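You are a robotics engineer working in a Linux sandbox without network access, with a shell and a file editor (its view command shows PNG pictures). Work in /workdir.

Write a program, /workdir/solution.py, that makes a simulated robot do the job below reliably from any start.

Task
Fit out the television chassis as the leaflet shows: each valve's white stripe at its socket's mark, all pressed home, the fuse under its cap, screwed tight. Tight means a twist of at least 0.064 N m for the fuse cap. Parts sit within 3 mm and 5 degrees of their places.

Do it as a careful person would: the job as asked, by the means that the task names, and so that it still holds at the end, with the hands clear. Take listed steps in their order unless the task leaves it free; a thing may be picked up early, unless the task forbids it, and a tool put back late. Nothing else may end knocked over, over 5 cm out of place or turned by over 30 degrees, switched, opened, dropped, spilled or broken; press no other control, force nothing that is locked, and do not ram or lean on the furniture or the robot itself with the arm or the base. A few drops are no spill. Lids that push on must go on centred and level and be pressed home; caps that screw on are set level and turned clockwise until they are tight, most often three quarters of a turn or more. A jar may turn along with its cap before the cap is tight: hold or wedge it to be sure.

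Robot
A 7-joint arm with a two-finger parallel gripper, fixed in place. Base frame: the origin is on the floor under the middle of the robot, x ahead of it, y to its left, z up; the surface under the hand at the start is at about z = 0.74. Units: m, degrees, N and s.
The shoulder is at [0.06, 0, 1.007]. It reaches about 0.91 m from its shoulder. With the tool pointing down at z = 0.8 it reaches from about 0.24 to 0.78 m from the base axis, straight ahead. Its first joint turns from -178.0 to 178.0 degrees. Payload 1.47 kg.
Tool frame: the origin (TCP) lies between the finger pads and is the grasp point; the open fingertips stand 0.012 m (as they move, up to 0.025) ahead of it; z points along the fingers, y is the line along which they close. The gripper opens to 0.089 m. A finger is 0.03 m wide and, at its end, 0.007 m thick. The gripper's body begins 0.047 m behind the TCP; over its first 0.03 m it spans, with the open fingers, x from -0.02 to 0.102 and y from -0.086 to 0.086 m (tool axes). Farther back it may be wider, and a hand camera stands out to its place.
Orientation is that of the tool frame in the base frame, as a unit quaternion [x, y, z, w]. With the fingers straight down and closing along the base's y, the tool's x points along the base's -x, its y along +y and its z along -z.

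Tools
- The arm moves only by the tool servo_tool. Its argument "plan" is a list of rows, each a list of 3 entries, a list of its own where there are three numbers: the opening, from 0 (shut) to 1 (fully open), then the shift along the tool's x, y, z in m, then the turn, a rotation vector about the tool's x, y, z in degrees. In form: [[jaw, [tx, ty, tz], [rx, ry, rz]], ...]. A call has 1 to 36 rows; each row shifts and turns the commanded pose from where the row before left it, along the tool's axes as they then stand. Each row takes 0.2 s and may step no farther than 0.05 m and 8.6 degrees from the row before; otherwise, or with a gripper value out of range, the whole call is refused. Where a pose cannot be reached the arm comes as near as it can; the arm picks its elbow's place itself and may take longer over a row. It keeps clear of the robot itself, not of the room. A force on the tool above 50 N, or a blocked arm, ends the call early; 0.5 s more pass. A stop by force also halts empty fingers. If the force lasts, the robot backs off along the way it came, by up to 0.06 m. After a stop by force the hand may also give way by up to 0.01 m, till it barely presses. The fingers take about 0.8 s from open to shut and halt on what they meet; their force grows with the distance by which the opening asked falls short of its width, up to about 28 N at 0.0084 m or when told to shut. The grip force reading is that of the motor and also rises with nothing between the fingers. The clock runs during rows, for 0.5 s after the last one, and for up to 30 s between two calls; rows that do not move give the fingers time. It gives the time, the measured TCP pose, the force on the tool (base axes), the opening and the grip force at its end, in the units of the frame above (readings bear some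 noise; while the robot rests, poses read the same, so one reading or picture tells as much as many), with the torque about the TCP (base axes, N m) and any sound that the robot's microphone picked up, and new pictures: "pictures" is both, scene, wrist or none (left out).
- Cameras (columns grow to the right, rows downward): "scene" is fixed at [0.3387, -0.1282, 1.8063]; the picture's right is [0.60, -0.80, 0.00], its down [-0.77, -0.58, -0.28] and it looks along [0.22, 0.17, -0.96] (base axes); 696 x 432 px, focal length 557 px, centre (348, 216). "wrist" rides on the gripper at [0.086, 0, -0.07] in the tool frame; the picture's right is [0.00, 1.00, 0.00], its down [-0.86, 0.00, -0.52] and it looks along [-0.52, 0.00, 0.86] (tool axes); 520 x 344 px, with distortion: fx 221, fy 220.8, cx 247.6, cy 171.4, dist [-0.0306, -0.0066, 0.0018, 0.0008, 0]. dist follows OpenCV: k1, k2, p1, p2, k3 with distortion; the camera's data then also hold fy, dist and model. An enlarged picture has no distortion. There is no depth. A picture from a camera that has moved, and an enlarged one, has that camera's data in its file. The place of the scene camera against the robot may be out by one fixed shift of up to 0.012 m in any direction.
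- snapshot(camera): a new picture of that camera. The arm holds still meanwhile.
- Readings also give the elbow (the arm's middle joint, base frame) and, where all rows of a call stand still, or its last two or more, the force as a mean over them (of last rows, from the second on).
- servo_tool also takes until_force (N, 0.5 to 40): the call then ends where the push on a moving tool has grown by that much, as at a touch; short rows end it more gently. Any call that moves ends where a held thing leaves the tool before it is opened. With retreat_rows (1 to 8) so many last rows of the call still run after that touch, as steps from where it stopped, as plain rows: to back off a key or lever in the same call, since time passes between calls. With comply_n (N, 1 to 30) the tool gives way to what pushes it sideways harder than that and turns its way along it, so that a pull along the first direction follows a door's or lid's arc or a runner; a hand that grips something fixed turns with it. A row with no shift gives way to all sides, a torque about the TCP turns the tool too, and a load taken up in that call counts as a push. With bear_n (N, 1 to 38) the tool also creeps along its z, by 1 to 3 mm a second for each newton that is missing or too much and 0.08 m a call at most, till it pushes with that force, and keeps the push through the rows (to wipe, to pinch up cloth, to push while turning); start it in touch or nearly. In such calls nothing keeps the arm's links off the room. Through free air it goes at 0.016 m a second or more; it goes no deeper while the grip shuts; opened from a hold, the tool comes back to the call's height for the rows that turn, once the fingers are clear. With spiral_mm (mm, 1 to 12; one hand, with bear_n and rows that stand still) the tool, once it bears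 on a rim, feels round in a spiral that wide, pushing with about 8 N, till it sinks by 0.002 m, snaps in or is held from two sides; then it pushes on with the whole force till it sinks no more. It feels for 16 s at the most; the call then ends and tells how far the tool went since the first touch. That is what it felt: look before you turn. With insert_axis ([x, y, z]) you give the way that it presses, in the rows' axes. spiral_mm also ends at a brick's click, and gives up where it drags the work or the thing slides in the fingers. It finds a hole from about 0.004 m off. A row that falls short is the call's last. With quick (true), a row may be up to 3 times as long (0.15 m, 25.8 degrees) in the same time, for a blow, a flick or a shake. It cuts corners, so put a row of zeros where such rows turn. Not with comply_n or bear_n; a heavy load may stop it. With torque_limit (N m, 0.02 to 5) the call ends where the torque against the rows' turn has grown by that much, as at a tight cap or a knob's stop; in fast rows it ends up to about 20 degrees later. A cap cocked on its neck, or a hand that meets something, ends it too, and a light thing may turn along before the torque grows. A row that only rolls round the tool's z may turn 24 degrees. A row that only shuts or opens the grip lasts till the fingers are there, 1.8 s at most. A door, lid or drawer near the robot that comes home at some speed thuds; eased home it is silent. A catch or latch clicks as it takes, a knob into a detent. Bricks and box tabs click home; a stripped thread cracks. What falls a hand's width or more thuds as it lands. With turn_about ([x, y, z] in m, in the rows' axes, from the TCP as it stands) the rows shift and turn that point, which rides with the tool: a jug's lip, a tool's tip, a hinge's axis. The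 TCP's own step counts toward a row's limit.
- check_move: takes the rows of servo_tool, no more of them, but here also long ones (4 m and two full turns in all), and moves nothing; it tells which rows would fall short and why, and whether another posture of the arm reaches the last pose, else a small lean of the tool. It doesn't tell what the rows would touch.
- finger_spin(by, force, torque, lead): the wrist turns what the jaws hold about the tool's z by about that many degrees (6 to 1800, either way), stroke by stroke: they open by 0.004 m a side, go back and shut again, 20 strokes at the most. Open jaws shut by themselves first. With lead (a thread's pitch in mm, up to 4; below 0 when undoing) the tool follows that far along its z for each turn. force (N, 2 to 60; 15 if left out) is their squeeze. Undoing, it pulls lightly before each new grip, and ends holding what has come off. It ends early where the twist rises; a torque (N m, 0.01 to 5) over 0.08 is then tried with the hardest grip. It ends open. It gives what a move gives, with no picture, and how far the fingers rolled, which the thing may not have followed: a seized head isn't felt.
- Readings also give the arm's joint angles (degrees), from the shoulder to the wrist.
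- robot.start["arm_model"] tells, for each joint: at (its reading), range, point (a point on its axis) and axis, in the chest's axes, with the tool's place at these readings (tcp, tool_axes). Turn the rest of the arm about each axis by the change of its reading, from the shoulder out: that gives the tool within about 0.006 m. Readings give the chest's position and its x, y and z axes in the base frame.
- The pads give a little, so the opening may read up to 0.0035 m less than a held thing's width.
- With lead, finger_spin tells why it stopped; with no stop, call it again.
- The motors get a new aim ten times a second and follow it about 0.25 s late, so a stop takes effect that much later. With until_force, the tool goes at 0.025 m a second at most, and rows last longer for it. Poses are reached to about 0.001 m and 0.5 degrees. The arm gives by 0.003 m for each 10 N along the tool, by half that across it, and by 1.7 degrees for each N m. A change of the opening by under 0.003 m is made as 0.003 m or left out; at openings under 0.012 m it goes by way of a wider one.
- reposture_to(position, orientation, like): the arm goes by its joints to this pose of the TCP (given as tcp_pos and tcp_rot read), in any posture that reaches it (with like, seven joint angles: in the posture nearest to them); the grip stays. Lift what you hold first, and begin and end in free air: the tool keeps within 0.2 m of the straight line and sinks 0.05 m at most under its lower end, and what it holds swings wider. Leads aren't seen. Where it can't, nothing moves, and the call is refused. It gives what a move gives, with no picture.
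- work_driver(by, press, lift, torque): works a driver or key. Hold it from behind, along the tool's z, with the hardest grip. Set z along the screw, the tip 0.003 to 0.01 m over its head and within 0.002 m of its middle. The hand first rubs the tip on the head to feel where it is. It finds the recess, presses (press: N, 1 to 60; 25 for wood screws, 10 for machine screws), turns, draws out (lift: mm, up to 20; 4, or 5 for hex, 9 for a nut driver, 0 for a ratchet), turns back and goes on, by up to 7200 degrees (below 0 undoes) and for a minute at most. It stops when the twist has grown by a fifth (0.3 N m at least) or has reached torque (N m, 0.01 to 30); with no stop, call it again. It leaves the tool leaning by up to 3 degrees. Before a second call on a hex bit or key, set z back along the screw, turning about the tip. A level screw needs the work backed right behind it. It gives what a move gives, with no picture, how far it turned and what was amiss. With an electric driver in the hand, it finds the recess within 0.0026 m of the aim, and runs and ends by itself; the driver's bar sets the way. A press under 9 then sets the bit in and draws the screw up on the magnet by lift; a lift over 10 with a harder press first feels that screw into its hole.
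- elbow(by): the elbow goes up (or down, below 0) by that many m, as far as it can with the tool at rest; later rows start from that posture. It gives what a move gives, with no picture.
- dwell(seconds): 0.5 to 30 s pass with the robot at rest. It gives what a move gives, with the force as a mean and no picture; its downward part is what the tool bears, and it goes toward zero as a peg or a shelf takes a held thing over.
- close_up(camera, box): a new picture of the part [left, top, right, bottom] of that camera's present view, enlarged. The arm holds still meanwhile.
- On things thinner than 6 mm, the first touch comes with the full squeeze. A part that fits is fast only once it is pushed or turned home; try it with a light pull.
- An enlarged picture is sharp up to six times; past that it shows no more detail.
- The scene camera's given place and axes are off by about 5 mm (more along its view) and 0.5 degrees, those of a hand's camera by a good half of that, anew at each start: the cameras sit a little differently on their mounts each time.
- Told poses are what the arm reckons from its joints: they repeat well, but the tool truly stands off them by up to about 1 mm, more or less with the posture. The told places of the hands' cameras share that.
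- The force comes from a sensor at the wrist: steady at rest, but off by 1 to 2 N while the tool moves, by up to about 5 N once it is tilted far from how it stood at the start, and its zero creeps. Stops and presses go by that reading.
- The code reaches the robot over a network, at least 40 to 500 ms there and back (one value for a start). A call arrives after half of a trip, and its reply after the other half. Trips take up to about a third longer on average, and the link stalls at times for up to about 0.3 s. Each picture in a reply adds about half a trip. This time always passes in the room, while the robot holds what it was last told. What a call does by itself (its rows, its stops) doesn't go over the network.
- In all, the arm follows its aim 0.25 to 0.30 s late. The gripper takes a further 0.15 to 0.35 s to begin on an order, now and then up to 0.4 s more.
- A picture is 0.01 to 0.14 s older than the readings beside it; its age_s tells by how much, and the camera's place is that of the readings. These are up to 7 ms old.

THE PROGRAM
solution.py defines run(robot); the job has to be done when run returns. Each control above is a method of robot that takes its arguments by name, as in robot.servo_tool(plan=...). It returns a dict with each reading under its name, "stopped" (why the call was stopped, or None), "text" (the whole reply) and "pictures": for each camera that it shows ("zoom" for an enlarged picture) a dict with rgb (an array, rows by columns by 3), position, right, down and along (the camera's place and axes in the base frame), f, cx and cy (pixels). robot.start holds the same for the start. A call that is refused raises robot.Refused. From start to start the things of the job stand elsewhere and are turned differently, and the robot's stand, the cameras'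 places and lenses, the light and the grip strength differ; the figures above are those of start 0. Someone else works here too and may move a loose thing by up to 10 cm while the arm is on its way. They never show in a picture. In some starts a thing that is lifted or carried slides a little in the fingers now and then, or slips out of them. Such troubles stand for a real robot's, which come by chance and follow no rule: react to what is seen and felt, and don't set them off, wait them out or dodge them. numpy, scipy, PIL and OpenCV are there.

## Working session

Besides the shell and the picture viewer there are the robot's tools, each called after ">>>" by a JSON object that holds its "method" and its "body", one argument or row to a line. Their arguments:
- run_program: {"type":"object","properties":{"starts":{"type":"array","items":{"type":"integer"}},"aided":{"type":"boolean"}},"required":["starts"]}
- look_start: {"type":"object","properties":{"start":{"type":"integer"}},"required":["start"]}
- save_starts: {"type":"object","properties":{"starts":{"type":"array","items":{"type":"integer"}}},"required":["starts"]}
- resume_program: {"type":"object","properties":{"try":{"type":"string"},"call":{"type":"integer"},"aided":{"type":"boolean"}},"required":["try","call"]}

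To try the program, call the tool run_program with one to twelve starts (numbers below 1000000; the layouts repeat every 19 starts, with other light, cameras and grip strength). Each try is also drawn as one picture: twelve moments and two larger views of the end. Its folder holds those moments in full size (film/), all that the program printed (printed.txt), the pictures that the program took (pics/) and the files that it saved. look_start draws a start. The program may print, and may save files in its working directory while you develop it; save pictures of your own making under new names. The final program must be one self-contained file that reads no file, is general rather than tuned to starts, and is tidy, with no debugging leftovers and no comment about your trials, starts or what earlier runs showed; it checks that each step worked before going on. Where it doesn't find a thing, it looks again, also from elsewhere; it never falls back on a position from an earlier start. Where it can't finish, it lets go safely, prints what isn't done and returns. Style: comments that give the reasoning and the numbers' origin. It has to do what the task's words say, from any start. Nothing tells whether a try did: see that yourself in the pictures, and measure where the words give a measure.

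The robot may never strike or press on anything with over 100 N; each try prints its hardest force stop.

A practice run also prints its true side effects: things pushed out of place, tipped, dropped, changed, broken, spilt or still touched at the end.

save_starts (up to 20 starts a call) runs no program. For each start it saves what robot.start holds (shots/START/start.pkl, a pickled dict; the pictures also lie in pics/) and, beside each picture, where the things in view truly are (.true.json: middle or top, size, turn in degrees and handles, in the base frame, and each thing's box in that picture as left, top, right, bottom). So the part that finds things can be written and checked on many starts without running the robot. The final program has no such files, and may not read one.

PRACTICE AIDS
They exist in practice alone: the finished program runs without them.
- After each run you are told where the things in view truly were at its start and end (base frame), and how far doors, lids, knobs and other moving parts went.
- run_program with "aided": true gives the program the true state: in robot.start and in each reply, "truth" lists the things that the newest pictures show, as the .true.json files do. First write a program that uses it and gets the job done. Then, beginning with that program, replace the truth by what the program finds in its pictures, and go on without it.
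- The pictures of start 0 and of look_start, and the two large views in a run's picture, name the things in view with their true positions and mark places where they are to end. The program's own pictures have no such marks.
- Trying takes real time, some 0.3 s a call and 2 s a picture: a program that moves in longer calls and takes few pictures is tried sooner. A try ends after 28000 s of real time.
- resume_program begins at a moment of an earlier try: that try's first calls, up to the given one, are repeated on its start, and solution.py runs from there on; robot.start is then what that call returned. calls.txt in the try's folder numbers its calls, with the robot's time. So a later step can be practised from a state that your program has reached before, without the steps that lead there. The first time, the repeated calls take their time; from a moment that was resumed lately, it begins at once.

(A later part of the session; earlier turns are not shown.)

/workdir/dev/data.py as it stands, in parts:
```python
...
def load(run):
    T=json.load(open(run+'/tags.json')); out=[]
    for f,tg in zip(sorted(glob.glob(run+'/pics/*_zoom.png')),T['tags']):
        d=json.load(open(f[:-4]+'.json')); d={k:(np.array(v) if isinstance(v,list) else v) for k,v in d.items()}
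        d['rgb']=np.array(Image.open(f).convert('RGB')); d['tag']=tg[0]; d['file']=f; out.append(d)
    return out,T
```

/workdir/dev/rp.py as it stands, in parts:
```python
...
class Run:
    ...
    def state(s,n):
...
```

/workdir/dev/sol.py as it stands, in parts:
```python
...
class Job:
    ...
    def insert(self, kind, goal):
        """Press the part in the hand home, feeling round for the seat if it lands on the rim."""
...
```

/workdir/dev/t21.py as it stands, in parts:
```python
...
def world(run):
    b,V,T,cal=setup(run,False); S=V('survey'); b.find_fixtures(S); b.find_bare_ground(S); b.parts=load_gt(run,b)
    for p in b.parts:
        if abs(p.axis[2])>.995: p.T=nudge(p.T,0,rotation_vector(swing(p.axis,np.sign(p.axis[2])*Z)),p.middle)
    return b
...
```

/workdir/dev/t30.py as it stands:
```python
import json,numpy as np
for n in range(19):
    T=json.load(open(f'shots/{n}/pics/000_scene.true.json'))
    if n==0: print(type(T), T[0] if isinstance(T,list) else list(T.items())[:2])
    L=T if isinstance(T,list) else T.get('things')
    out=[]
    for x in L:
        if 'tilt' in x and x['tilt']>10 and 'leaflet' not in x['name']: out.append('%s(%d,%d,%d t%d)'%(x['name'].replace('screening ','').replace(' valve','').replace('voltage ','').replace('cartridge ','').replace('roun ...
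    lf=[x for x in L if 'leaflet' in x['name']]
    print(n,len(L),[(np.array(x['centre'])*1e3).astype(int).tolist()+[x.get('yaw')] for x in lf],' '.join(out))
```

```bash
cd /workdir; cat src/80_job.py; cat build.sh; cat dev/trace.py
```

```text
# ---------------------------------------------------------------------------------------------
# The job
# ---------------------------------------------------------------------------------------------

ORDER = TALL, FAT, TOP_CAP, SHORT, CAN, SELECTOR, FUSE, FUSE_CAP, KNOB  # as on the leaflet
# Where to try if a part lands on its seat's rim; chamfers catch it from 1.1 mm off or more.
RIM_SEARCH = [0 * X, *1.3 * MM * heading(np.arange(0, 360, 60)),
              *2.6 * MM * heading(np.arange(0, 360, 40))]


class Job:
    def __init__(self, robot):
        self.bench = Bench()
        self.arm = Arm(robot, self.bench.optics)
        self.planner = Planner(self.bench, self.arm.kinematics)
        self.scout = Scout(self.arm, self.bench, self.planner)
        self.taken_from = None  # tool pose and posture in which the part in the hand was gripped
        self.last_place = {}  # for each kind, where one was last handled or missed

    def loose(self, kind):
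        return [part for part in self.bench.parts if part.kind is kind and part.seat is None]

    def undone(self):
        done = [(part.kind, part.seat) for part in self.bench.parts]
        return [(kind, seat) for kind in ORDER for seat in range(kind.count)
                if (kind, seat) not in done]

    def opening_for(self, part, tool):
        """As wide as the room round a grip allows."""
        room, width = self.planner.room(part), part.kind.width
        for play in (18 * MM, 12 * MM):
            if room.clear(hand_for(width, play), tool[None], Room.SNUG)[0]:
                return width + play
        return width + PLAY

    def pick(self, move):
        """Take a part. A last picture from just above shows whether it is still there."""
        arm, bench, part = self.arm, self.bench, move.part
        tool = part.T @ move.grip
        self.scout.withdraw()
        arm.grip(self.opening_for(part, tool))
        self.scout.hover(tool, move.pick_joints)
        views, others = [arm.picture(part.middle, part.kind.size + 0.012)], bench.solids(part)
        seen = fit(part_at(part.kind, part.T), views, others, FINE, UPRIGHT[:2])
        edges = edge_support(seen, views, others)
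        if len(edges) > 20:
            if edges.mean() < 0.35 or norm(seen.middle - part.middle) > 2.5 * MM:
                raise Trouble(f"the {part.kind.name} is not where it was")
            part.T = seen.T
        if not arm.approach(part.T @ move.grip):
            raise Trouble(f"the fingers met something on the way to the {part.kind.name}")
        tool = arm.tool
        arm.grip(0)
        if not arm.holds(part.kind):
            arm.grip(self.opening_for(part, tool))
            raise Trouble(f"the fingers did not close on the {part.kind.name}")
        bench.parts.remove(part)
        arm.load, self.taken_from = (part, inverse(move.grip)), (tool, move.pick_joints)
        part.views = [arm.picture(part.middle, part.kind.size + 0.012)]
        arm.slide(shift(0.015 * way_in(tool)) @ arm.aim, 0.005)

    def has_slid(self):
        """Look at the part in the hand, and note its new pose if it has slid between the pads."""
        arm, nothing = self.arm, solids_of([])
        part, T = arm.load
        expected = part_at(part.kind, arm.tool @ T)
        views = [arm.picture(expected.middle, part.kind.size + 0.012)]
        x, y, z = arm.tool[:3, :3].T
        pulls = [-way_in(arm.tool), -arm.tool[:3, :3] @ (way_in(self.taken_from[0]) @ self.taken_from[0][:3, :3])]
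        free = np.c_[pulls[:1] if angle(*pulls) < 10 else [x, z]]
        free = np.c_[free, 0 * free]
        fits = [fit(part_at(part.kind, shift(slide * pull) @ expected.T), views, nothing, FINE, free)
                for pull in pulls[:len(free)] for slide in (0, 3 * MM, 6 * MM, 9 * MM)]
        seen = max(fits, key=lambda one: edge_support(one, views, nothing).mean())
        gain = edge_support(seen, views, nothing).mean() - edge_support(expected, views, nothing).mean()
        if gain < 0.08 or norm(seen.middle - expected.middle) < 2 * MM:
            return False
        arm.load = part, inverse(arm.tool) @ seen.T
        return True

    def locate_chassis(self, views):
        """Follow the chassis if it has been shifted."""
        bench = self.bench
        others = bench.solids(bench.chassis)
        if self.arm.load:
            others = Solids.join([others, self.arm.load[0].shape.solids.placed(
                self.arm.tool @ self.arm.load[1])])
        seen = max((fit(Body(CHASSIS, bench.chassis.T), views, others, spreads, FLAT)
                    for spreads in (FINE, COARSE + FINE)),
                   key=lambda body: edge_support(body, views, others).mean())
        edges = edge_support(seen, views, others)
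        if len(edges) > 60 and edges.mean() > 0.35:
            bench.move_chassis(seen.T)

    def bring(self, move):
        """Carry the part in the hand to just above its target; returns the tool's pose there."""
        arm, bench, part, seat = self.arm, self.bench, move.part, move.aim.seat
        self.scout.hover(move.target @ move.grip, move.place_joints)
        self.has_slid()
        target, rise = move.target, shift(3 * MM * Z)
        if seat is not None:
            on_chassis = inverse(bench.chassis.T) @ target
            self.locate_chassis([arm.picture(target[:3, 3], 0.08)])
            target, rise = bench.chassis.T @ on_chassis, shift(part.kind.mouth * Z) @ rise
        for _ in range(3):
            goal = target @ inverse(arm.load[1])
            free = arm.approach(rise @ goal)
            if not free:
                arm.slide(shift(3 * MM * Z) @ arm.aim)
            if not self.has_slid():
                if free or arm.tool[2, 3] - (rise @ goal)[2, 3] < 8 * MM:
                    return goal
                break
        raise Trouble(f"the {part.kind.name} does not come down freely")

    def insert(self, kind, goal):
        """Press the part in the hand home, feeling round for the seat if it lands on the rim."""
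        goal, rim = shift(THREAD * (kind is FUSE_CAP) * Z) @ goal, kind.mouth - 2.5 * MM
        for offset in RIM_SEARCH:
            self.arm.slide(shift(offset + (kind.mouth + 1.5 * MM) * Z) @ goal)
            if self.arm.press(shift(offset) @ goal, kind.push, rim) < rim:
                return
            self.arm.slide(shift(2 * MM * Z) @ self.arm.aim)
        raise Trouble(f"the {kind.name} does not find its seat")

    def release(self, T):
        """Let go of the part in the hand, which is then taken to be at the pose T."""
        part, self.arm.load = self.arm.load[0], None
        part.T = T
        self.arm.grip(self.opening_for(part, self.arm.tool))
        self.bench.parts.append(part)
        self.last_place[part.kind] = part.middle

    def tighten(self):
        """Screw the fuse cap in the hand down. It is tight at 0.064 N m; half as much again
        allows for the wrist's noise. The thread's pitch is 2 mm."""
        arm = self.arm
        for _ in range(8):
            reply = arm.robot.finger_spin(by=360, force=25, torque=0.1, lead=2)
            arm.read(reply)
            arm.aim = arm.tool
            if "twist" in (reply["stopped"] or ""):
                return True
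        return False

    def push_down(self, part):
        """Press a part that stands too high in its seat home with the shut fingertips."""
        arm, kind = self.arm, part.kind
        tips = part.T @ pose(turn(Z, np.arange(0, 360, 15)) @ turn(X, 180),
                             (kind.top + fingertip(0)) * Z)
        joints, costs = self.planner.rate(tips, np.zeros(len(tips)), self.planner.room(part),
                                          hand_for(0), np.inf)
        if costs.min() < np.inf:
            arm.grip(0)
            self.scout.hover(tips[costs.argmin()], joints[costs.argmin()])
            if arm.approach(shift(3 * MM * Z) @ tips[costs.argmin()]):
                arm.press(shift(-kind.mouth * Z) @ tips[costs.argmin()], kind.push + 3)

    def seat_error(self, part, seat):
        """Look at a part in its seat. Returns how far it is off sideways and upward and by what
        angle, or None if it is not there."""
        bench, kind = self.bench, part.kind
        front = azimuth(-bench.chassis.T[:3, 0])
        views = self.scout.look(part.middle, [toward(front, 48), toward(front + 65, 48),
                                              toward(front - 65, 48)], kind.size + 0.03, part=part)
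        self.locate_chassis(views)
        others, home = bench.solids(part), bench.seat_pose(kind, seat)
        free = None if kind.size > 0.025 else UPRIGHT  # small parts show no tilt of a few degrees
        seen = max((fit(part_at(kind, shift(rise * kind.mouth * Z) @ home), views, others, COARSE[4:], free)
                    for rise in (0, 0.4, 0.8)), key=lambda one: edge_support(one, views, others).mean())
        if edge_support(seen, views, others).mean() < 0.3:
            return None
        part.T, off = seen.T, seen.middle - part_at(kind, home).middle
        turned = [angle(seen.axis, Z)]
        if kind in VALVES:
            stripe = find_stripe(part, views, others)
            turned.append(abs(wrap(stripe[0] + azimuth(part.T[:3, 0]) - azimuth(home[:3, 0])))
                          if stripe else 180)
        return norm(off[:2]), off[2], max(turned)

    def confirm(self, part, seat):
        """Count a part as seated if it is well within the 3 mm and 5 degrees asked."""
        for pushes in range(3):
            error = self.seat_error(part, seat)
            if error is None or error[0] > 2.5 * MM or error[2] > 4:
                break
            if error[1] < (3.5 if self.arm.snapped else 2) * MM:
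                part.seat, part.T = seat, self.bench.seat_pose(part.kind, seat)
                return
            if pushes < 2 and part.kind is not FUSE_CAP:
                self.push_down(part)
        raise Trouble(f"the {part.kind.name} is not right in its seat")

    def carry_out(self, move):
        part, seat = move.part, move.aim.seat
        self.pick(move)
        goal = self.bring(move)
        T = goal @ self.arm.load[1]
        if seat is None:
            self.arm.press(goal, 1.5)
            return self.release(T)
        self.insert(part.kind, goal)
        tight = part.kind is not FUSE_CAP or self.tighten()
        self.release(T)
        if not tight:
            raise Trouble("the fuse cap does not tighten")
        self.confirm(part, seat)

    def recover(self):
        """After a trouble: put back what is still in the hand, and get clear."""
        arm = self.arm
        arm.read(arm.robot.dwell(seconds=1))
        arm.aim = arm.tool
        if arm.load and not arm.holds(arm.load[0].kind):
            self.last_place[arm.load[0].kind], arm.load = arm.tool[:3, 3], None
        if arm.load:
            tool, joints = self.taken_from
            try:
                self.scout.hover(tool, joints)
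                arm.slide(shift(0.012 * Z) @ tool, until_force=5)
                arm.press(tool, 1.5)
            except Trouble:
                pass  # it has touched down early, or has gone; either way it is let go here
            self.release(arm.tool @ arm.load[1])

    def examine(self, part):
        """The part as a fresh look shows it, a standing valve with its stripe at its -x."""
        self.last_place[part.kind] = part.middle
        found = self.scout.inspect(part)
        if found is None:
            self.scout.search_round(part.middle)
            raise Trouble(f"the {part.kind.name} has gone")
        if found.kind in VALVES and found.axis[2] > 0.999:
            stripe = self.scout.read_stripe(found)
            found.keyed = stripe is not None
            found.T = found.T @ pose(turn(Z, stripe or 0), 0 * Z)
        return found

    def next_move(self, kind, seat):
        """The next move toward filling a seat: of a part of that kind if any can be gripped,
        standing and near ones first, else of a neighbour that is in the way."""
        planner = self.planner
        parts = sorted(self.loose(kind), key=lambda part: planner.reach(part.middle) - part.axis[2])
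        for k, part in enumerate(parts):
            parts[k] = part = self.examine(part)
            move = planner.next_move(part, seat)
            if move.cost < np.inf:
                return move
        for part in parts:
            near = sorted((other for other in self.bench.parts if other.seat is None),
                          key=lambda other: norm(other.middle - part.middle))
            for other in near[1:4]:
                if (planner.next_move(part, seat, [other]).cost < np.inf
                        and planner.next_move(other).cost < np.inf):
                    move = planner.next_move(self.examine(other))
                    if move.cost < np.inf:
                        return move
        raise Trouble(f"no way to grip a {kind.name}")

    def fill(self, kind, seat):
        """Fill one seat; False if that does not succeed."""
        for _ in range(12):
            try:
                if not self.loose(kind):
                    self.scout.search(kind, self.last_place.get(kind))
                if not self.loose(kind):
                    return False
                self.carry_out(self.next_move(kind, seat))
                if (kind, seat) not in self.undone():
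                    return True
            except Trouble:
                self.recover()
        return False

    def run(self):
        try:
            self.scout.survey()
            while self.undone() and self.fill(*self.undone()[0]):
                pass
            self.scout.look(self.bench.chassis.middle, [toward(180, 30)], 0.16, (0.4, 0.45))
        except Trouble as trouble:
            print(trouble)
            self.recover()
        for kind in dict.fromkeys(kind for kind, _ in self.undone()):
            print(f"not done: {kind.name}")


def run(robot):
    Job(robot).run()
#!/bin/sh
# dev/sol.py = the plain program; solution.py = with the development trace unless "final" is given
cd /workdir; cat src/*.py > dev/sol.py
if [ "$1" = final ]; then cp dev/sol.py solution.py; else cat dev/sol.py dev/trace.py > solution.py; fi


# ---- development trace (not part of the final program)
import time as _time, pickle as _pickle, traceback as _tb
np.set_printoptions(suppress=True, linewidth=200, precision=1)
class _Proxy:
    def __init__(s, robot):
        s._r = robot; s.start = robot.start; s.Refused = robot.Refused; s.calls = 0; s.pics = 0; s.clock = 0; s.truth = {}; s.last = {}; s.newest = []
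    def __getattr__(s, name):
        f = getattr(s._r, name)
        def call(**kw):
            s.calls += 1
            try: r = f(**kw)
            except s.Refused as e: _log('   REFUSED', name, e); raise
            s.clock = r.get('clock', s.clock); s.last = r
            if name == 'close_up':
                s.pics += 1; r['pictures']['zoom']['n'] = s.pics; s.newest = r.get('truth') or []
            if r.get('heard') or r.get('stopped'): _log('   !', name, r.get('heard'), r.get('stopped'), r.get('wrist_force'))
            return r
        return call
_P = None; _J = None; _F = None; _T0 = _time.time(); _S = []
def _log(*a):
    _F.write('%4d %4d %4d %4d ' % (_time.time() - _T0, _P.clock, _P.calls, _P.pics) + ' '.join(str(x) for x in a) + '\n'); _F.flush()
_NAME = {'tall valve': TALL, 'short valve': SHORT, 'fat valve': FAT, 'screening can': CAN, 'valve top cap': TOP_CAP, 'fuse cap': FUSE_CAP, 'round knob': KNOB, 'cartridge fuse': FUSE, 'voltage selector': SELECTOR}
def _d(p):
    if p is None: return 'None'
    return '%s(%.1f,%.1f,%.1f|t%.0f a%.0f r%.2f)' % (p.kind.name, *p.middle * 1e3, angle(p.axis, Z), azimuth(p.axis if abs(p.axis[2]) < .999 else p.T[:3, 0]), p.rating)
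def _t(p):
    if p is None: return ''
    c = [x for x in _P.newest if _NAME.get(x['name']) is p.kind]
    if not c: return 'T-'
    x = min(c, key=lambda x: norm(p.middle - x['centre']))
    return 'T%s t%s y%s' % ((np.array(x['centre']) - p.middle) * 1e3, x['tilt'], x['yaw'])
def _state(tag, **extra):
    b = _J.bench
    _S.append(dict(tag=tag, calls=_P.calls, pics=_P.pics, mount=b.optics.mount.copy(), grey=b.optics.grey.copy(), colours=b.optics.colours.copy(), bare=b.bare,
        fixtures={k: getattr(b, k).T.copy() for k in ('chassis', 'table', 'mat', 'rack', 'block', 'leaflet') if getattr(b, k)},
        parts=[(p.kind.name, p.T.copy(), p.seat, p.keyed) for p in b.parts], joints=_J.arm.joints, tool=_J.arm.tool, truth=_P.newest, **extra))
    return 's%d' % (len(_S) - 1)
_PICS = {}
def _wrap(cls, name, before=None, after=None):
    f = getattr(cls, name)
    def g(self, *a, **k):
        t = _time.time(); n = before(self, *a, **k) if before else None
        r = f(self, *a, **k)
        if after: after(self, r, n, _time.time() - t, *a, **k)
        return r
    setattr(cls, name, g)
def _m(m):
    if m.cost == np.inf: return 'NONE ' + _d(m.part)
    a = m.part.T @ m.grip; c = m.target @ m.grip; b = _J.bench; G = {id(b.table): 'table', id(b.rack): 'rack', id(b.chassis): 'chassis'}
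    return '%s -> %s %s t%.0f %s cost %.2f pitch %.0f tilt %.0f/%.0f roll %.0f %s %s' % (_d(m.part), G.get(id(m.aim.ground)), m.aim.seat, angle(m.target[:3, 2], Z), m.target[:3, 3] * 1e3, m.cost, angle(m.grip[:3, 2], -Z), angle(a[:3, 2], -Z), angle(c[:3, 2], -Z), abs(90 - angle(a[:3, 1], Z)), m.pick_joints.astype(int), m.place_joints.astype(int))
_wrap(View, '__init__', after=lambda s, r, n, t, picture, optics, in_front: (setattr(s, 'n', picture.get('n')), _PICS.__setitem__(s.n, (_J.arm.tool, _J.arm.width, _P.newest))))
_wrap(Bench, 'calibrate', after=lambda s, r, n, t, views: _log('calibrate', len(views), 'sup %.2f' % r, s.chassis.T[:3, 3] * 1e3, '%.2f' % azimuth(s.chassis.T[:3, 0]), s.optics.mount[:3] * 1e3, np.degrees(s.optics.mount[3:]) * 10))
_wrap(Bench, 'find_fixtures', after=lambda s, r, n, t, views: _log('fixtures', r, [(f.middle * 1e3).astype(int).tolist() for f in s.fixtures]))
_wrap(Scout, 'collect', lambda s, views, *a: _log('collect', _state('collect', views=[v.n for v in views], args=a)), lambda s, r, n, t, *a: _log('collected; missing', [k.name for k in KINDS if s.bench.missing(k)]))
_wrap(Bench, 'recognise', lambda s, part, views: (_d(part), _state('recognise', views=[v.n for v in views], part=(part.kind.name, part.T.copy()))), lambda s, r, n, t, part, views: _log(' recognise', n[1], len(views), n[0], '=>', _d(r), _t(r)))
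_wrap(Scout, 'read_stripe', after=lambda s, r, n, t, v: _log(' stripe', r if r is None else 'yaw %.1f' % wrap(azimuth(v.T[:3, 0]) + r - 90), _t(v)))
_wrap(Planner, 'next_move', lambda s, part, *a: _state('plan', part=(part.kind.name, part.T.copy())), lambda s, r, n, t, *a: _log('plan', n, _m(r), '%.1fs' % t))
_wrap(Job, 'pick', lambda s, m: (m.part.middle, _state('pick', part=(m.part.kind.name, m.part.T.copy()), grip=m.grip)), lambda s, r, n, t, m: _log(' picked', n[1], 'w %.1f' % (s.arm.width * 1e3), 'corr', (m.part.middle - n[0]) * 1e3))
def _held(s): return part_at(s.arm.load[0].kind, s.arm.tool @ s.arm.load[1])
_wrap(Job, 'has_slid', lambda s: _state('slid', part=(s.arm.load[0].kind.name, s.arm.tool @ s.arm.load[1])), lambda s, r, n, t: _log(' slid', n, r, _d(_held(s)), _t(_held(s))))
_wrap(Job, 'locate_chassis', lambda s, v: (s.bench.chassis.T, _state('chassis', views=[x.n for x in v])), lambda s, r, n, t, v: _log(' chassis', n[1], (s.bench.chassis.T - n[0])[:3, 3] * 1e3, s.bench.chassis.T[:3, 3] * 1e3, '%.2f' % azimuth(s.bench.chassis.T[:3, 0])))
_wrap(Job, 'seat_error', lambda s, p, seat: _state('seat', part=(p.kind.name, p.T.copy()), seat=seat), lambda s, r, n, t, p, seat: _log(' seat', n, r and '%.1f %.1f %.1f' % (r[0] * 1e3, r[1] * 1e3, r[2]), _d(p), _t(p)))
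_PRESS = None
def _slid(s, r, n, t, *a, **k):
    if _PRESS is not None: _PRESS[2].append('%.1f:%.0f' % ((s.tool[2, 3] - _PRESS[0][2, 3]) * 1e3, s.force[2] - _PRESS[1][2])); _PRESS[3].append(norm((s.force - _PRESS[1])[:2]))
def _press0(s, goal, *a):
    global _PRESS
    _PRESS = (goal, s.force, [], [0])
def _press1(s, r, n, t, goal, *a):
    global _PRESS
    _log(' press', ' '.join(_PRESS[2]), 'lat %.1f' % max(_PRESS[3]), 'off', (s.tool - goal)[:2, 3] * 1e3); _PRESS = None
_wrap(Arm, 'slide', after=_slid); _wrap(Arm, 'press', _press0, _press1)
def _hop(s, r, n, t, joints, target=None):
    if np.abs(s.joints - joints).max() > 20 or norm(s.tool[:3, 3] - s.aim[:3, 3]) > .004: _log('   hop off', joints.astype(int), s.joints.astype(int), (s.tool - s.aim)[:3, 3] * 1e3)
_wrap(Arm, 'hop', after=_hop)
_wrap(Arm, 'approach', after=lambda s, r, n, t, T: (norm((s.tool - T)[:3, 3]) > .0012 or np.degrees(norm(rotation_vector(s.tool[:3, :3].T @ T[:3, :3]))) > .8) and _log('   approach off', (s.tool - T)[:3, 3] * 1e3, np.degrees(rotation_vector(s.tool[:3, :3].T @ T[:3, :3]))))
_wrap(Planner, 'viewpoint', after=lambda s, r, n, t, place, wish, *a: r is None and _log('   no viewpoint', place * 1e3, wish))
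_init = Trouble.__init__; _TR = []
def _trouble(s, *a):
    global _PRESS
    _init(s, *a); _TR.append(a[0][:40]); _log('TROUBLE', _state('trouble'), *a, _PRESS and ' '.join(_PRESS[2]) or ''); _PRESS = None
Trouble.__init__ = _trouble
def run(robot):
    global _P, _J, _F
    _F = open('log.txt', 'w'); _P = _Proxy(robot); _J = Job(_P)
    try: _J.run()
    except BaseException: _log(_tb.format_exc()); print(_tb.format_exc()[-900:])
    print('troubles:', '; '.join(_TR)[:400])
    _state('end'); _pickle.dump((_S, _PICS, {k: v for k, v in robot.start.items() if k != 'pictures'}), open('states.pkl', 'wb'))
    print('real %d s, clock %d, calls %d, pics %d, undone %d' % (_time.time() - _T0, _P.clock, _P.calls, _P.pics, len(_J.undone())))
```

```bash
cd /workdir; ./build.sh; cat > dev/mklay.py <<'E'
import sys; sys.path.insert(0,'dev')
from rp import *
import pickle
out={}
def pack(b,start):
    return dict(fix={k:getattr(b,k).T.copy() for k in ('chassis','table','mat','rack','block','leaflet')},bare=b.bare,parts=[(p.kind.name,p.T.copy()) for p in b.parts],start={k:v for k,v in start.items() if k!='pictures'})
for run in '016_1 016_5 016_6 016_7 016_12 018_23 018_10 018_35 018_36 018_18 018_33'.split():
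    R=Run(run); n=[i for i,s in enumerate(R.S) if s['tag'] in('plan','end')][0]; b,_=R.state(n)
    out[int(run.split('_')[1])%19]=pack(b,R.start); print(run,len(b.parts))
import t21,gt
for run in gt.RUNS:
    n=int(run.split('start')[1])
    if n%19 in out: continue
    b=t21.world(run); out[n%19]=pack(b,pickle.load(open(f'shots/{n}/start.pkl','rb'))); print(run,len(b.parts))
pickle.dump(out,open('dev/layouts.pkl','wb')); print(sorted(out))
E
python3 dev/mklay.py; python3 dev/t30.py | cut -c1-420; grep -E "press|snap|seat " runs/016_start1/log.txt | cut -c1-250 | sed -n 1,70p
```

```text
016_1 17
016_5 17
016_6 17
016_7 17
016_12 17
018_23 17
018_10 17
018_35 17
018_36 17
018_18 17
018_33 17
runs/007_start0 17
runs/007_start3 16
runs/008_start2 16
runs/008_start8 17
runs/008_start9 17
[0, 1, 2, 3, 4, 5, 6, 7, 8, 9, 10, 12, 14, 16, 17, 18]
<class 'dict'> [('time_s', 0.0), ('things', [{'name': 'short valve', 'centre': [0.496, 0.31, 0.783], 'size': [0.029, 0.029, 0.067], 'yaw': -90.0, 'tilt': 0, 'foot_top_z': [0.75, 0.817], 'box': [212, 152, 232, 175]}, {'name': 'short valve', 'centre': [0.574, 0.433, 0.762], 'size': [0.029, 0.029, 0.067], 'yaw': -145.0, 'tilt': 94, 'foot_top_z': [0.743, 0.781], 'box': [188, 95, 220, 117]}, {'name': 'short valve', 'centr
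0 16 [] short(574,433,762 t94) short(393,407,754 t92) tall(575,258,789 t25) fat(668,470,761 t93) can(535,-203,767 t90) can(639,-215,767 t90) can(707,-56,767 t90) can(706,113,767 t90) top cap(742,-185,749 t86) selector(725,-304,751 t90)
1 16 [] fat(665,462,759 t90) can(512,-320,763 t96) can(597,-195,767 t90) selector(451,-121,753 t99) fuse cap(470,-321,751 t89)
2 16 [] short(574,332,762 t92) short(473,407,754 t92) fat(757,229,758 t90) can(482,-231,767 t90) can(604,-316,767 t90) can(705,-170,767 t90) knob(683,-405,753 t17) selector(566,-382,755 t90)
3 16 [] short(528,435,762 t92) short(475,464,758 t81) tall(626,459,759 t82) fat(748,405,758 t90) can(545,-203,767 t90) can(579,-306,764 t98) can(707,22,767 t90) can(676,-134,767 t90) top cap(763,-194,748 t180) selector(726,-278,755 t90)
4 16 [] short(529,459,758 t102) fat(650,460,761 t93) can(555,-284,767 t90) can(631,-203,767 t90) can(715,-51,767 t90) can(705,105,767 t90) knob(738,-211,754 t21) selector(696,-304,751 t90)
5 16 [] short(544,430,762 t92) short(422,543,754 t92) tall(634,495,754 t90) fat(688,527,758 t90) can(570,-284,767 t90) can(712,-81,767 t90) can(702,57,767 t90) knob(449,-182,755 t26) selector(738,-271,749 t97)
6 16 [] short(520,428,762 t92) short(399,427,754 t92) fat(654,473,759 t90) can(715,-308,759 t90) can(482,-206,767 t90) can(606,-138,767 t90) can(705,-9,767 t90) knob(571,-297,755 t26) selector(489,-298,749 t98)
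7 16 [] short(383,303,754 t92) short(596,500,754 t92) short(471,431,762 t93) fat(678,434,766 t90) can(696,-183,767 t90) can(545,-166,767 t90) can(701,42,767 t90) can(706,-94,767 t90) top cap(746,-232,749 t87) selector(581,-257,755 t90) fuse cap(489,-310,751 t89)
8 16 [] short(412,151,754 t92) short(549,364,754 t93) short(502,359,758 t80) tall(650,349,760 t100) fat(718,371,758 t90) can(629,-309,767 t90) knob(594,-400,754 t21) selector(687,-410,747 t90)
9 16 [] short(471,370,754 t92) short(391,474,754 t92) tall(680,482,763 t90) fat(767,483,766 t90) can(658,-154,767 t90) can(762,-2,767 t90) selector(631,-212,755 t90)
10 16 [] short(466,167,762 t95) short(564,382,754 t92) short(491,438,754 t92) tall(648,329,763 t90) fat(743,334,761 t94) can(554,-387,767 t90) can(705,-95,767 t90) selector(588,-290,755 t90)
11 16 [] short(503,434,762 t92) tall(660,524,755 t90) fat(710,466,762 t79) can(494,-165,767 t90) can(562,-267,767 t90) can(712,-81,767 t90) can(709,49,767 t90) knob(733,-216,756 t30) selector(663,-199,755 t90)
12 16 [] short(584,480,754 t92) short(491,479,754 t92) fat(658,524,759 t90) can(561,-273,767 t90) can(846,-295,760 t90) selector(461,-149,755 t90)
13 16 [] short(402,324,754 t92) short(515,469,754 t92) short(470,424,762 t94) tall(612,529,755 t90) fat(688,464,760 t94) can(335,-117,760 t90) can(703,-77,767 t90) selector(690,-310,749 t63)
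14 16 [] short(598,410,754 t92) short(560,382,762 t92) fat(852,378,759 t90) can(588,-315,767 t90) can(751,-112,767 t90) selector(621,-247,755 t90)
15 16 [] short(605,397,754 t92) short(431,247,754 t93) can(614,-419,759 t90) can(712,-171,767 t90) can(668,-236,767 t90) knob(451,-226,755 t31) selector(543,-358,755 t90)
16 16 [] short(358,247,754 t92) short(541,387,762 t92) tall(628,408,760 t99) can(519,-182,767 t90) can(448,-332,765 t79) can(700,-55,767 t90) knob(450,-197,755 t26) selector(590,-327,755 t90)
17 16 [] short(554,556,754 t92) can(567,-292,767 t104) can(608,-195,767 t90) selector(628,-304,751 t88) fuse cap(430,-286,751 t89)
18 16 [] short(565,520,754 t92) tall(624,494,755 t90) fat(710,434,767 t90) can(614,-279,767 t90) can(757,-11,767 t90) selector(611,-222,755 t90)
 246  419  323   92  press 13.7:1 13.5:3 13.2:5 10.7:3 10.4:5 10.2:6 10.0:9 9.9:11 9.8:4 9.8:1 lat 3.0 off [ 1.6 -0.6]
 255  430  333   92  press 12.8:0 11.8:4 10.9:5 10.8:6 10.4:8 10.2:10 10.2:4 10.7:1 lat 1.6 off [ 1.5 -0.4]
 267  445  345   92  press 13.9:1 12.0:2 11.6:1 10.9:4 10.7:5 10.3:7 10.1:8 10.0:11 9.9:4 9.9:2 lat 2.1 off [ 1.3 -1.5]
 275  455  354   92  press 12.8:2 12.7:5 11.9:6 11.1:7 11.1:9 11.1:3 11.1:2 lat 1.5 off [ 0.  -0.3]
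 283  466  363   92  press 12.8:3 11.7:5 11.3:6 11.0:7 10.9:9 10.9:4 11.1:1 lat 2.7 off [0.3 1.3]
 296  481  376   92  press 13.3:1 11.9:1 11.2:2 11.0:3 10.7:6 10.4:7 10.0:9 9.6:10 9.4:4 9.4:3 9.4:1 lat 2.1 off [-0.1  2.3]
 307  493  386   92  press 13.5:3 13.1:5 10.9:4 10.8:5 10.6:8 10.1:9 10.0:3 10.0:2 lat 2.1 off [-1.   2.1]
 317  504  396   92  press 12.0:3 12.0:4 11.3:6 11.2:8 11.0:8 10.3:11 10.3:4 10.3:2 lat 1.7 off [-0.9  0.9]
 326  515  405   92  press 14.1:4 13.6:7 13.1:8 10.6:7 10.5:9 10.5:4 10.8:1 lat 1.6 off [-0.4 -0.9]
 336  528  416   92  press 13.7:1 13.2:2 11.0:2 10.9:4 10.6:6 10.3:7 10.1:10 10.1:4 10.1:2 lat 1.6 off [ 0.  -1.7]
 346  539  425   92  press 12.7:3 12.6:5 11.8:7 10.9:8 10.7:9 10.7:4 10.7:2 lat 1.9 off [-1.  -0.2]
 358  550  435   92  press 13.3:2 11.6:3 10.9:4 10.6:6 10.5:7 10.4:9 10.5:5 10.6:0 lat 1.9 off [0.3 1.3]
 369  563  446   92  press 12.4:1 12.4:4 11.1:5 10.8:6 10.6:9 10.6:10 10.6:4 10.6:4 10.7:1 lat 1.3 off [0.2 2.7]
 378  574  455   92  press 11.9:1 11.4:3 10.9:5 10.6:7 10.6:9 10.6:3 10.7:1 lat 1.1 off [-0.9  4.1]
 389  585  465   92  press 11.2:1 10.8:3 10.8:4 10.7:7 10.4:8 10.3:10 10.4:3 10.4:2 lat 2.1 off [0.1 3.5]
 399  596  474   92  press 11.0:2 10.9:4 10.7:6 10.5:8 10.4:9 10.5:4 10.5:2 lat 1.5 off [-1.3  2.2]
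 401  597  475   92 TROUBLE s25 the tall valve does not find its seat 
 415  618  491   92  press 10.2:0 8.9:0 7.8:0 6.8:0 5.6:0 3.3:0 2.5:0 0.9:0 0.7:2 lat 0.4 off [0.7 0.2]
 454  679  540  101    ! servo_tool snap None [3.7, 0.0, 13.8]
 462  689  549  101  press 11.8:0 10.8:1 9.8:2 8.6:4 7.4:4 6.8:5 6.7:6 6.3:8 5.9:10 5.3:11 4.9:13 4.5:15 4.3:16 3.9:19 0.0:14 0.0:16 0.0:20 0.0:22 0.0:24 -0.1:25 -0.1:28 0.2:11 0.3:6 0.3:1 lat 3.9 off [-0.1  0.6]
 468  708  563  104  seat s32 0.3 0.1 1.3 tall valve(631.5,-67.2,830.1|t1 a1 r0.63) T[ 0.5  0.2 -0.1] t1 y-90.0
 498  767  610  113    ! servo_tool snap None [3.4, 0.3, 15.6]
 505  776  618  113  press 12.2:1 11.6:2 10.5:3 9.0:3 8.3:4 8.2:6 7.8:8 7.5:9 6.7:11 6.5:12 6.3:14 6.0:16 5.4:19 5.3:19 1.5:16 1.5:18 1.5:20 1.5:23 1.5:25 1.5:27 1.7:11 1.8:5 1.8:2 lat 3.9 off [0.6 0.8]
 510  792  630  116  seat s40 0.0 0.2 0.8 tall valve(631.6,-1.6,830.2|t1 a16 r0.62) T[ 0.4  0.6 -0.2] t1 y-90.0
 524  826  655  123  press 2.4:2 lat 0.3 off [ 0.6 -0.2]
 540  870  690  130  press 1.2:-0 0.3:-0 -0.9:0 -1.0:4 -0.8:1 lat 1.6 off [-0.1  0.2]
 571  933  742  139    ! servo_tool snap None [3.2, 0.1, 15.8]
 580  944  751  139  press 12.9:1 11.6:2 11.0:4 9.4:3 9.0:4 8.5:6 8.1:8 7.6:10 7.1:12 6.8:13 6.5:16 6.3:17 6.0:19 6.0:19 1.8:17 1.8:19 1.8:22 1.8:24 1.7:26 1.7:27 2.1:12 2.1:6 2.1:3 2.2:0 lat 3.3 off [0.6 0.5]
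 585  961  763  142  seat s58 0.2 1.6 1.2 fat valve(631.6,84.5,836.1|t1 a-1 r0.57) T[ 1.4  0.5 -2.1] t1 y-90.0
 606 1008  802  150    ! servo_tool snap None [1.3, 0.4, 10.1]
 611 1013  806  150  press 9.3:0 8.2:0 6.4:0 5.1:-0 4.2:0 2.5:-0 1.8:1 1.7:3 1.6:5 1.4:8 1.2:9 0.1:10 0.1:13 0.0:16 0.1:6 0.1:2 lat 1.7 off [-0.3  0.4]
 616 1028  818  153  seat s66 0.3 0.9 0.0 top cap(631.3,84.5,883.3|t0 a-0 r0.69) T[ 0.7  0.5 -1.3] t0 y-100.0
 642 1079  861  162    ! servo_tool snap stopped in row 2: the force on the tool passed its limit at 50 N (the readings are from after the stop); the commanded pose is now the measured one [1.5, 0.4, 0.4]
 652 1100  876  162  press 10.9:0 9.8:0 8.0:-0 6.7:-0 5.3:-0 3.9:0 2.8:0 2.1:3 2.1:1 lat 1.4 off [0.1 0.6]
 685 1160  926  171    ! servo_tool snap None [4.4, -0.8, 13.9]
 698 1171  935  171  press 12.2:0 11.5:1 10.2:2 9.2:3 7.7:3 6.8:5 6.7:7 6.3:10 6.0:11 5.6:13 5.4:15 5.1:16 4.7:19 0.7:17 0.7:17 0.7:20 0.7:21 0.7:25 0.7:27 0.7:31 0.6:9 0.7:3 0.7:-0 lat 3.2 off [-0.1  0.2]
 708 1191  950  174  seat s81 0.3 0.1 8.7 short valve(563.2,-67.6,819.1|t1 a6 r0.61) T[ 0.8  0.6 -0.1] t1 y-82.0
 708 1191  950  174 TROUBLE s83 the short valve is not right in its seat 
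 745 1240  991  182    ! servo_tool snap None [3.3, -1.7, 14.1]
 755 1248  998  182  press 11.7:0 10.7:0 10.6:2 9.1:4 7.1:4 6.5:7 6.2:8 5.9:10 5.4:11 5.0:13 4.8:14 4.2:17 3.8:20 0.2:15 0.1:17 -0.1:20 -0.1:23 -0.2:25 -0.2:28 0.3:8 0.3:2 lat 3.6 off [-0.5  0.5]
 763 1266 1010  185  seat s90 0.4 -0.1 1.0 short valve(562.6,-67.4,818.9|t1 a-15 r0.54) T[0.4 0.4 0.1] t0 y-91.0
 808 1324 1056  194    ! servo_tool snap None [3.5, -0.9, 14.0]
 820 1334 1064  194  press 11.9:0 11.4:1 9.9:2 9.3:5 7.3:4 6.7:5 6.7:6 6.3:8 5.8:11 5.3:12 5.2:14 4.4:17 4.1:18 0.4:15 0.4:17 0.4:20 0.4:22 0.3:24 0.3:27 0.2:30 0.1:10 0.2:2 lat 3.3 off [-0. -0.]
 828 1351 1078  197  seat s98 0.5 0.2 0.9 short valve(562.3,-1.8,819.1|t1 a-2 r0.64) T[ 0.7  0.8 -0.1] t1 y-90.0
 867 1405 1123  206    ! servo_tool snap None [5.0, 1.1, 13.6]
 877 1415 1131  206  press 12.6:0 10.8:1 10.3:2 9.0:4 7.3:4 6.8:4 6.1:7 6.0:8 5.6:11 4.9:12 4.7:13 4.1:17 3.8:18 -0.0:15 -0.0:17 -0.1:19 -0.1:21 -0.1:24 -0.1:26 -0.1:29 0.1:9 0.2:2 lat 4.4 off [0.7 0.5]
 886 1434 1146  209  seat s106 0.2 0.3 1.1 short valve(563.1,66.5,819.3|t1 a13 r0.61) T[ 0.9  0.5 -0.3] t1 y-90.0
 926 1492 1192  218    ! servo_tool snap None [3.9, 0.5, 14.2]
 936 1501 1200  218  press 12.7:0 11.3:2 10.1:3 8.7:3 8.0:4 7.3:6 7.0:8 6.7:10 5.9:11 5.5:13 5.4:15 5.2:17 4.9:18 1.2:14 1.1:18 1.1:21 1.1:22 1.1:24 1.1:27 1.3:9 1.3:4 1.3:2 lat 3.8 off [-0.6  0.5]
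 946 1522 1216  221  seat s114 0.7 0.5 0.6 short valve(562.5,134.3,819.4|t0 a10 r0.58) T[ 1.5  0.7 -0.4] t0 y-90.0
 985 1584 1266  229  press 11.2:-0 10.2:0 9.7:3 6.7:0 5.2:0 3.7:-0 2.4:-0 0.8:0 0.1:1 -0.1:5 -0.1:7 -0.1:8 -0.2:12 -0.2:15 -0.3:16 0.1:5 -0.0:3 -0.1:1 lat 2.2 off [0.1 0.2]
 993 1601 1280  232  seat s122 0.5 -0.7 0.6 screening can(563.1,-67.6,822.7|t1 a3 r0.70) T[ 0.9  0.6 -0.7] t0 y-137.0
1036 1663 1329  240  press 10.9:-0 9.9:-0 8.4:-0 7.1:-0 5.5:-0 4.7:-0 2.3:-0 1.3:0 0.2:0 0.1:2 0.1:5 -0.0:8 -0.0:11 -0.1:14 -0.2:17 0.1:5 0.1:1 lat 0.8 off [1.7 0. ]
1043 1681 1343  243  seat s130 0.4 -0.6 0.4 screening can(563.2,-1.7,822.9|t0 a1 r0.70) T[ 0.8  0.7 -0.9] t0 y-58.0
1066 1722 1374  250  press 1.8:0 0.7:3 2.0:0 lat 0.5 off [ 0.3 -0.6]
1103 1782 1420  258  press 11.1:-0 10.0:0 8.8:0 7.6:0 5.5:-0 4.2:0 3.4:0 1.9:0 -0.2:0 -0.6:1 -0.7:4 -0.9:6 -1.0:9 -1.0:12 -1.0:13 -1.0:17 -0.8:6 -0.6:1 lat 1.3 off [ 1.5 -0.3]
1110 1802 1435  261  seat s143 0.4 -0.3 0.3 screening can(563.2,66.0,823.2|t0 a-8 r0.50) T[ 0.8  1.  -1.2] t0 y10.0
1131 1856 1476  268  press 1.9:0 0.2:0 -0.3:3 -0.3:1 lat 0.5 off [0.4 0.1]
1160 1914 1523  276    ! servo_tool snap None [1.9, -0.9, 15.1]
1162 1916 1525  276  press 11.0:0 9.8:-0 8.5:-0 7.4:-0 5.2:0 3.9:-0 3.0:-0 1.6:0 0.1:0 -0.3:1 -0.3:5 -0.4:7 -0.4:9 -0.5:12 -0.5:15 -1.5:16 -1.6:5 -1.6:2 lat 2.5 off [0.6 0.2]
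1170 1936 1541  279  seat s156 0.2 -1.6 0.6 screening can(563.1,134.2,821.9|t1 a0 r0.51) T[ 0.9  0.8 -0.9] t0 y154.0
1189 1972 1569  286  press 2.0:0 0.4:1 0.3:2 lat 0.4 off [0.3 0.2]
1245 2084 1658  298  press 10.3:-0 9.1:-0 8.0:2 8.0:5 8.0:6 7.9:10 8.3:3 8.3:1 lat 1.3 off [1.1 0.5]
1255 2096 1668  298  press 10.2:0 8.8:0 7.8:1 8.0:4 7.9:8 8.0:10 8.2:4 8.1:1 lat 1.4 off [1.3 0.3]
1268 2107 1678  298  press 10.2:-0 8.1:-0 8.0:2 7.8:5 7.9:8 7.9:10 8.1:4 9.1:0 lat 1.0 off [1.  0.3]
1277 2119 1688  298  press 9.9:0 8.8:0 8.1:2 8.1:6 8.0:8 8.0:10 8.3:3 8.3:1 lat 1.5 off [0.8 0.9]
1286 2131 1698  298  press 9.1:-0 8.1:-0 7.9:2 7.7:5 7.7:8 7.7:10 8.1:3 8.1:0 lat 1.1 off [1.2 0.3]
1295 2142 1708  298  press 10.0:-0 8.7:0 8.3:2 8.2:6 8.1:8 8.2:11 8.4:3 8.1:1 lat 1.0 off [0.3 0.4]
1304 2154 1718  298  press 9.8:0 8.6:0 8.0:3 8.0:4 8.1:8 8.0:10 8.5:3 8.3:1 lat 1.6 off [0.9 0.1]
1319 2172 1733  298    ! servo_tool snap None [4.1, 0.7, 10.4]
```

```bash
cd /workdir; grep -E "press|snap|seat |finger_spin" runs/016_start1/log.txt | cut -c1-250 | sed -n 71,110p; for r in 5 6 7 12; do echo == $r; grep -A3 -E "plan .* screening can.*chassis [0-3]" runs/016_start$r/log.txt >/dev/null; awk '/plan s.*screening can.*chassis [0-3]/{f=1} f&&/ press |snap| seat /{print} f&&/ seat /{f=0}' runs/016_start$r/log.txt | cut -c1-230; done
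```

```text
1327 2180 1740  298  press 9.7:-0 8.8:0 7.5:1 6.7:2 6.4:3 5.6:4 3.9:5 3.4:7 3.0:8 2.5:11 2.1:13 1.7:14 -1.7:11 -1.7:12 -1.6:15 -1.7:18 -1.9:21 -2.0:24 -1.6:7 -1.6:1 lat 4.1 off [1.7 0.1]
1333 2194 1752  301  seat s173 0.5 -0.4 0.0 voltage selector(499.2,134.0,801.1|t0 a-0 r0.70) T[ 0.8  1.  -1.1] t0 y90.0
1373 2253 1800  309  press 22.2:-0 21.4:0 20.2:0 18.1:0 17.0:0 15.9:0 14.9:0 13.8:0 11.5:0 10.3:0 8.8:0 7.8:0 5.8:0 4.8:0 2.9:-0 1.8:-0 1.2:2 1.1:7 1.2:3 1.8:-0 lat 1.2 off [1.1 0.3]
1381 2270 1812  312  seat s181 0.4 -1.9 0.0 fuse(509.8,209.3,800.6|t0 a-0 r0.50) T[ 1.2  0.7 -0.6] t0 y-45.0
1426 2348 1868  317  press 10.5:0 8.3:-0 7.5:0 6.0:0 4.6:-0 2.5:0 1.8:-0 0.4:0 -0.5:2 lat 0.6 off [ 0.4 -0.2]
1471 2428 1926  322  press 10.8:0 9.5:-0 7.6:-0 6.1:0 5.3:-0 3.0:0 1.8:-0 0.6:-0 -0.4:2 lat 0.7 off [-0.2  0.4]
1518 2511 1990  329  press 10.4:0 9.2:0 8.3:0 6.4:0 5.3:0 3.1:-0 2.1:0 1.0:0 0.3:2 lat 0.3 off [-0.2  0. ]
1580 2634 2090  355  press 7.8:-0 6.7:0 6.0:4 6.6:2 lat 1.9 off [0.2 0.2]
1604 2678 2126  363  press 4.8:0 3.0:-0 1.9:-0 0.7:-1 0.7:2 0.7:5 0.7:2 lat 1.9 off [0.2 0.3]
1664 2771 2129  363    ! finger_spin None the twist at the wrist rose to the torque asked for [0.0, 0.1, -0.6]
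1671 2789 2142  366  seat s220 0.1 0.0 0.0 fuse cap(509.9,209.2,811.8|t0 a-0 r0.60) T[ 1.1  0.8 -0.8] t0 y-80.0
1698 2841 2185  374    ! servo_tool snap None [-0.3, 0.0, 17.1]
1705 2849 2192  374  press 14.0:0 13.0:0 11.8:0 9.9:0 9.6:2 9.4:5 5.9:1 3.9:0 3.9:0 1.7:0 1.7:2 1.6:6 1.5:9 1.4:13 1.3:16 0.5:18 0.5:20 0.3:22 -1.2:22 -2.9:22 -3.7:23 -3.8:4 -3.8:2 lat 3.3 off [0.7 0.6]
1713 2869 2207  377  seat s228 0.2 0.4 0.0 knob(498.7,-60.5,798.9|t0 a-0 r0.80) T[ 0.3  0.5 -0.9] t0 y63.0
1742 2924 2251  385    ! servo_tool snap None [0.3, 0.0, 15.6]
1746 2928 2255  385  press 13.7:-0 12.8:-0 11.6:-0 10.4:0 9.1:0 7.6:0 5.9:-0 4.4:0 3.1:0 1.7:0 1.6:3 1.6:5 1.5:9 1.5:11 1.4:15 0.3:17 0.3:19 -0.0:22 -0.1:3 -0.1:0 lat 2.0 off [-0.2  0.2]
1754 2950 2271  388  seat s236 0.2 0.3 0.0 knob(498.7,14.3,798.8|t0 a-0 r0.73) T[ 0.3  0.7 -0.8] t0 y4.0
== 5
== 6
== 7
== 12
 694 1231  975  205  press 11.5:0 9.4:0 8.9:1 6.0:0 4.9:0 3.6:0 2.7:-0 1.3:0 -0.5:0 -0.6:2 -0.7:5 -0.8:8 -0.8:11 -0.9:14 -1.1:16 -0.8:4 -0.6:1 lat 1.5 off [-0.4  0.2]
 703 1249  989  208  seat s104 0.3 -0.3 0.4 screening can(565.0,-66.8,822.5|t0 a-0 r0.71) T[ 0.   0.8 -0.5] t0 y-49.0
 741 1305 1033  216    ! servo_tool snap None [1.3, -0.9, 15.6]
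 744 1307 1035  216  press 11.6:-0 10.5:-0 9.4:-0 7.9:-0 5.5:0 4.6:-0 3.4:-0 1.3:0 -0.0:0 -0.5:2 -0.6:5 -0.6:7 -0.7:8 -0.7:12 -0.8:15 -1.7:16 -1.7:5 -1.8:1 lat 1.1 off [-0.1 -0.1]
 751 1323 1047  219  seat s112 0.1 -1.6 0.6 screening can(565.0,-1.2,821.1|t1 a-3 r0.72) T[-0.   0.2 -0.1] t0 y-124.0
 816 1424 1122  234  press 10.9:-0 10.0:-0 10.0:2 6.6:-0 5.1:-1 4.1:-0 2.8:0 1.7:-0 0.3:1 0.2:3 0.1:7 0.1:9 0.2:11 0.1:15 -0.0:17 0.4:5 0.5:2 lat 1.8 off [-0.6  0.3]
 825 1444 1137  237  seat s125 0.4 -0.4 0.4 screening can(565.2,67.1,822.4|t0 a-5 r0.48) T[-0.2 -0.1 -0.4] t0 y50.0
 917 1605 1256  262  press 11.1:0 9.9:0 8.5:0 7.5:0 6.5:0 4.2:0 3.3:0 2.0:0 -0.0:-0 -0.8:0 -0.9:2 -0.9:6 -1.0:8 -1.0:11 -1.1:14 -1.1:16 -0.9:4 -0.8:1 lat 1.0 off [1.1 0.2]
 926 1625 1272  265  seat s149 0.5 -0.7 0.8 screening can(565.5,135.3,822.0|t1 a-3 r0.50) T[-0.5 -0.3 -0. ] t0 y56.0
```

```bash
cd /workdir; sed -n 84,100p src/60_plan.py; cat dev/ed.py; cat dev/t34.py; cat dev/par.sh; python3 - <<'E'
import pickle,numpy as np
s=pickle.load(open('shots/0/start.pkl','rb')); print(s['arm_model']['range'])
E
```

```text
        stand = Shape().rod(120, -300, 70).solids.placed(shift(shoulder))
        outlines = [*stand.outlines()]
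        if bench.leaflet and bench.mat and bench.parts:
            outlines += [*bench.solids(bench.table, bench.leaflet, *without).outlines()]
            corners = apply(bench.leaflet.T, LEAFLET_CORNERS)
            outlines += [*np.linspace(corners[[0, 1, 4, 5]], corners[[2, 3, 2, 3]], 60)]
            floor, back, middle = bench.table.T[2, 3], corners[:, 0].max() + 0.02, bench.mat.middle
        elif bench.chassis:
            middle = bench.chassis.middle
            floor, back = middle[2] + 0.1, middle[0] + 0.27
        else:
            floor, back, middle = 0.92, 0.85, np.zeros(3)
        return Room(outlines, floor, grid((-0.1, back), middle[1] + np.array([-0.63, 0.7]), [0]))

    def posture_costs(self, poses, room, like=None):
        """Postures and their costs for poses from which the arm can also rise by 5 cm."""
        joints, costs = self.kinematics.postures(poses, room, like)
def edit(path,*pairs):
    p='/workdir/src/'+path if '/' not in path else path; s=open(p).read()
    for a,b in zip(pairs[::2],pairs[1::2]):
        assert s.count(a)==1,(path,s.count(a),a[:80]); s=s.replace(a,b)
    open(p,'w').write(s)
def between(path,a,b,new):
    p='/workdir/src/'+path if '/' not in path else path; s=open(p).read(); assert s.count(a)==1,(a,s.count(a)); i=s.index(a); j=s.index(b,i) if b else len(s)
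    open(p,'w').write(s[:i]+new+s[j:])
from rp import *
import re
def carries(R):
    out=[]
    for n,st in enumerate(R.S):
        if st['tag']=='pick': out.append(dict(n=n,base=st['pics']+2,kind=KN[st['part'][0]],grip=st['grip'],later=[]))
        if st['tag']=='slid': out[-1]['later'].append((n,st['pics']+1))
    return [c for c in out if c['later']]
def tr(R,pic,kind):
    tool,w,truth=R.PICS[pic]; c=[x for x in truth if NAME.get(x['name']) is kind]
    if not c: return None
    x=min(c,key=lambda x:norm(np.array(x['centre'])-tool[:3,3])); return x,apply(inverse(tool),np.array(x['centre']))[0]*1e3,tool,w
if __name__=='__main__':
  for run in ('016_1','016_12','016_7','016_5','016_6'):
    R=Run(run); cs=carries(R); print(run,len(cs))
    for c in cs:
        a=tr(R,c['base'],c['kind']); s=''; big=False
        if not a: continue
        for n,pic in c['later']:
            b=tr(R,pic,c['kind'])
            if b:
                dy=wrap(b[0]['yaw']-a[0]['yaw']-azimuth(b[2][:3,1])+azimuth(a[2][:3,1]))
                d=b[1]-a[1]; big|=norm(d)>1.9; s+=' | s%d %s t%d dy%.0f w%.1f'%(n,d.round(1),b[0]['tilt'],dy,b[3]*1e3)
        if big: print(' ',c['n'],c['kind'].name,'pitch %.0f'%angle(c['grip'][:3,2],-Z),'t%d w%.1f'%(a[0]['tilt'],a[3]*1e3),s)
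#!/bin/sh
# run a dev script on all datasets, two at a time
export OMP_NUM_THREADS=1 OPENBLAS_NUM_THREADS=1
python $1 0 3 12 14 > /tmp/a.txt 2>&1 &
python $1 2 7 8 9 > /tmp/b.txt 2>&1; wait; cat /tmp/a.txt /tmp/b.txt
[[-175.0, 175.0], [-116.0, 118.0], [-175.0, 175.0], [-3.0, 181.0], [-175.0, 175.0], [-95.0, 178.0], [-175.0, 175.0]]
```

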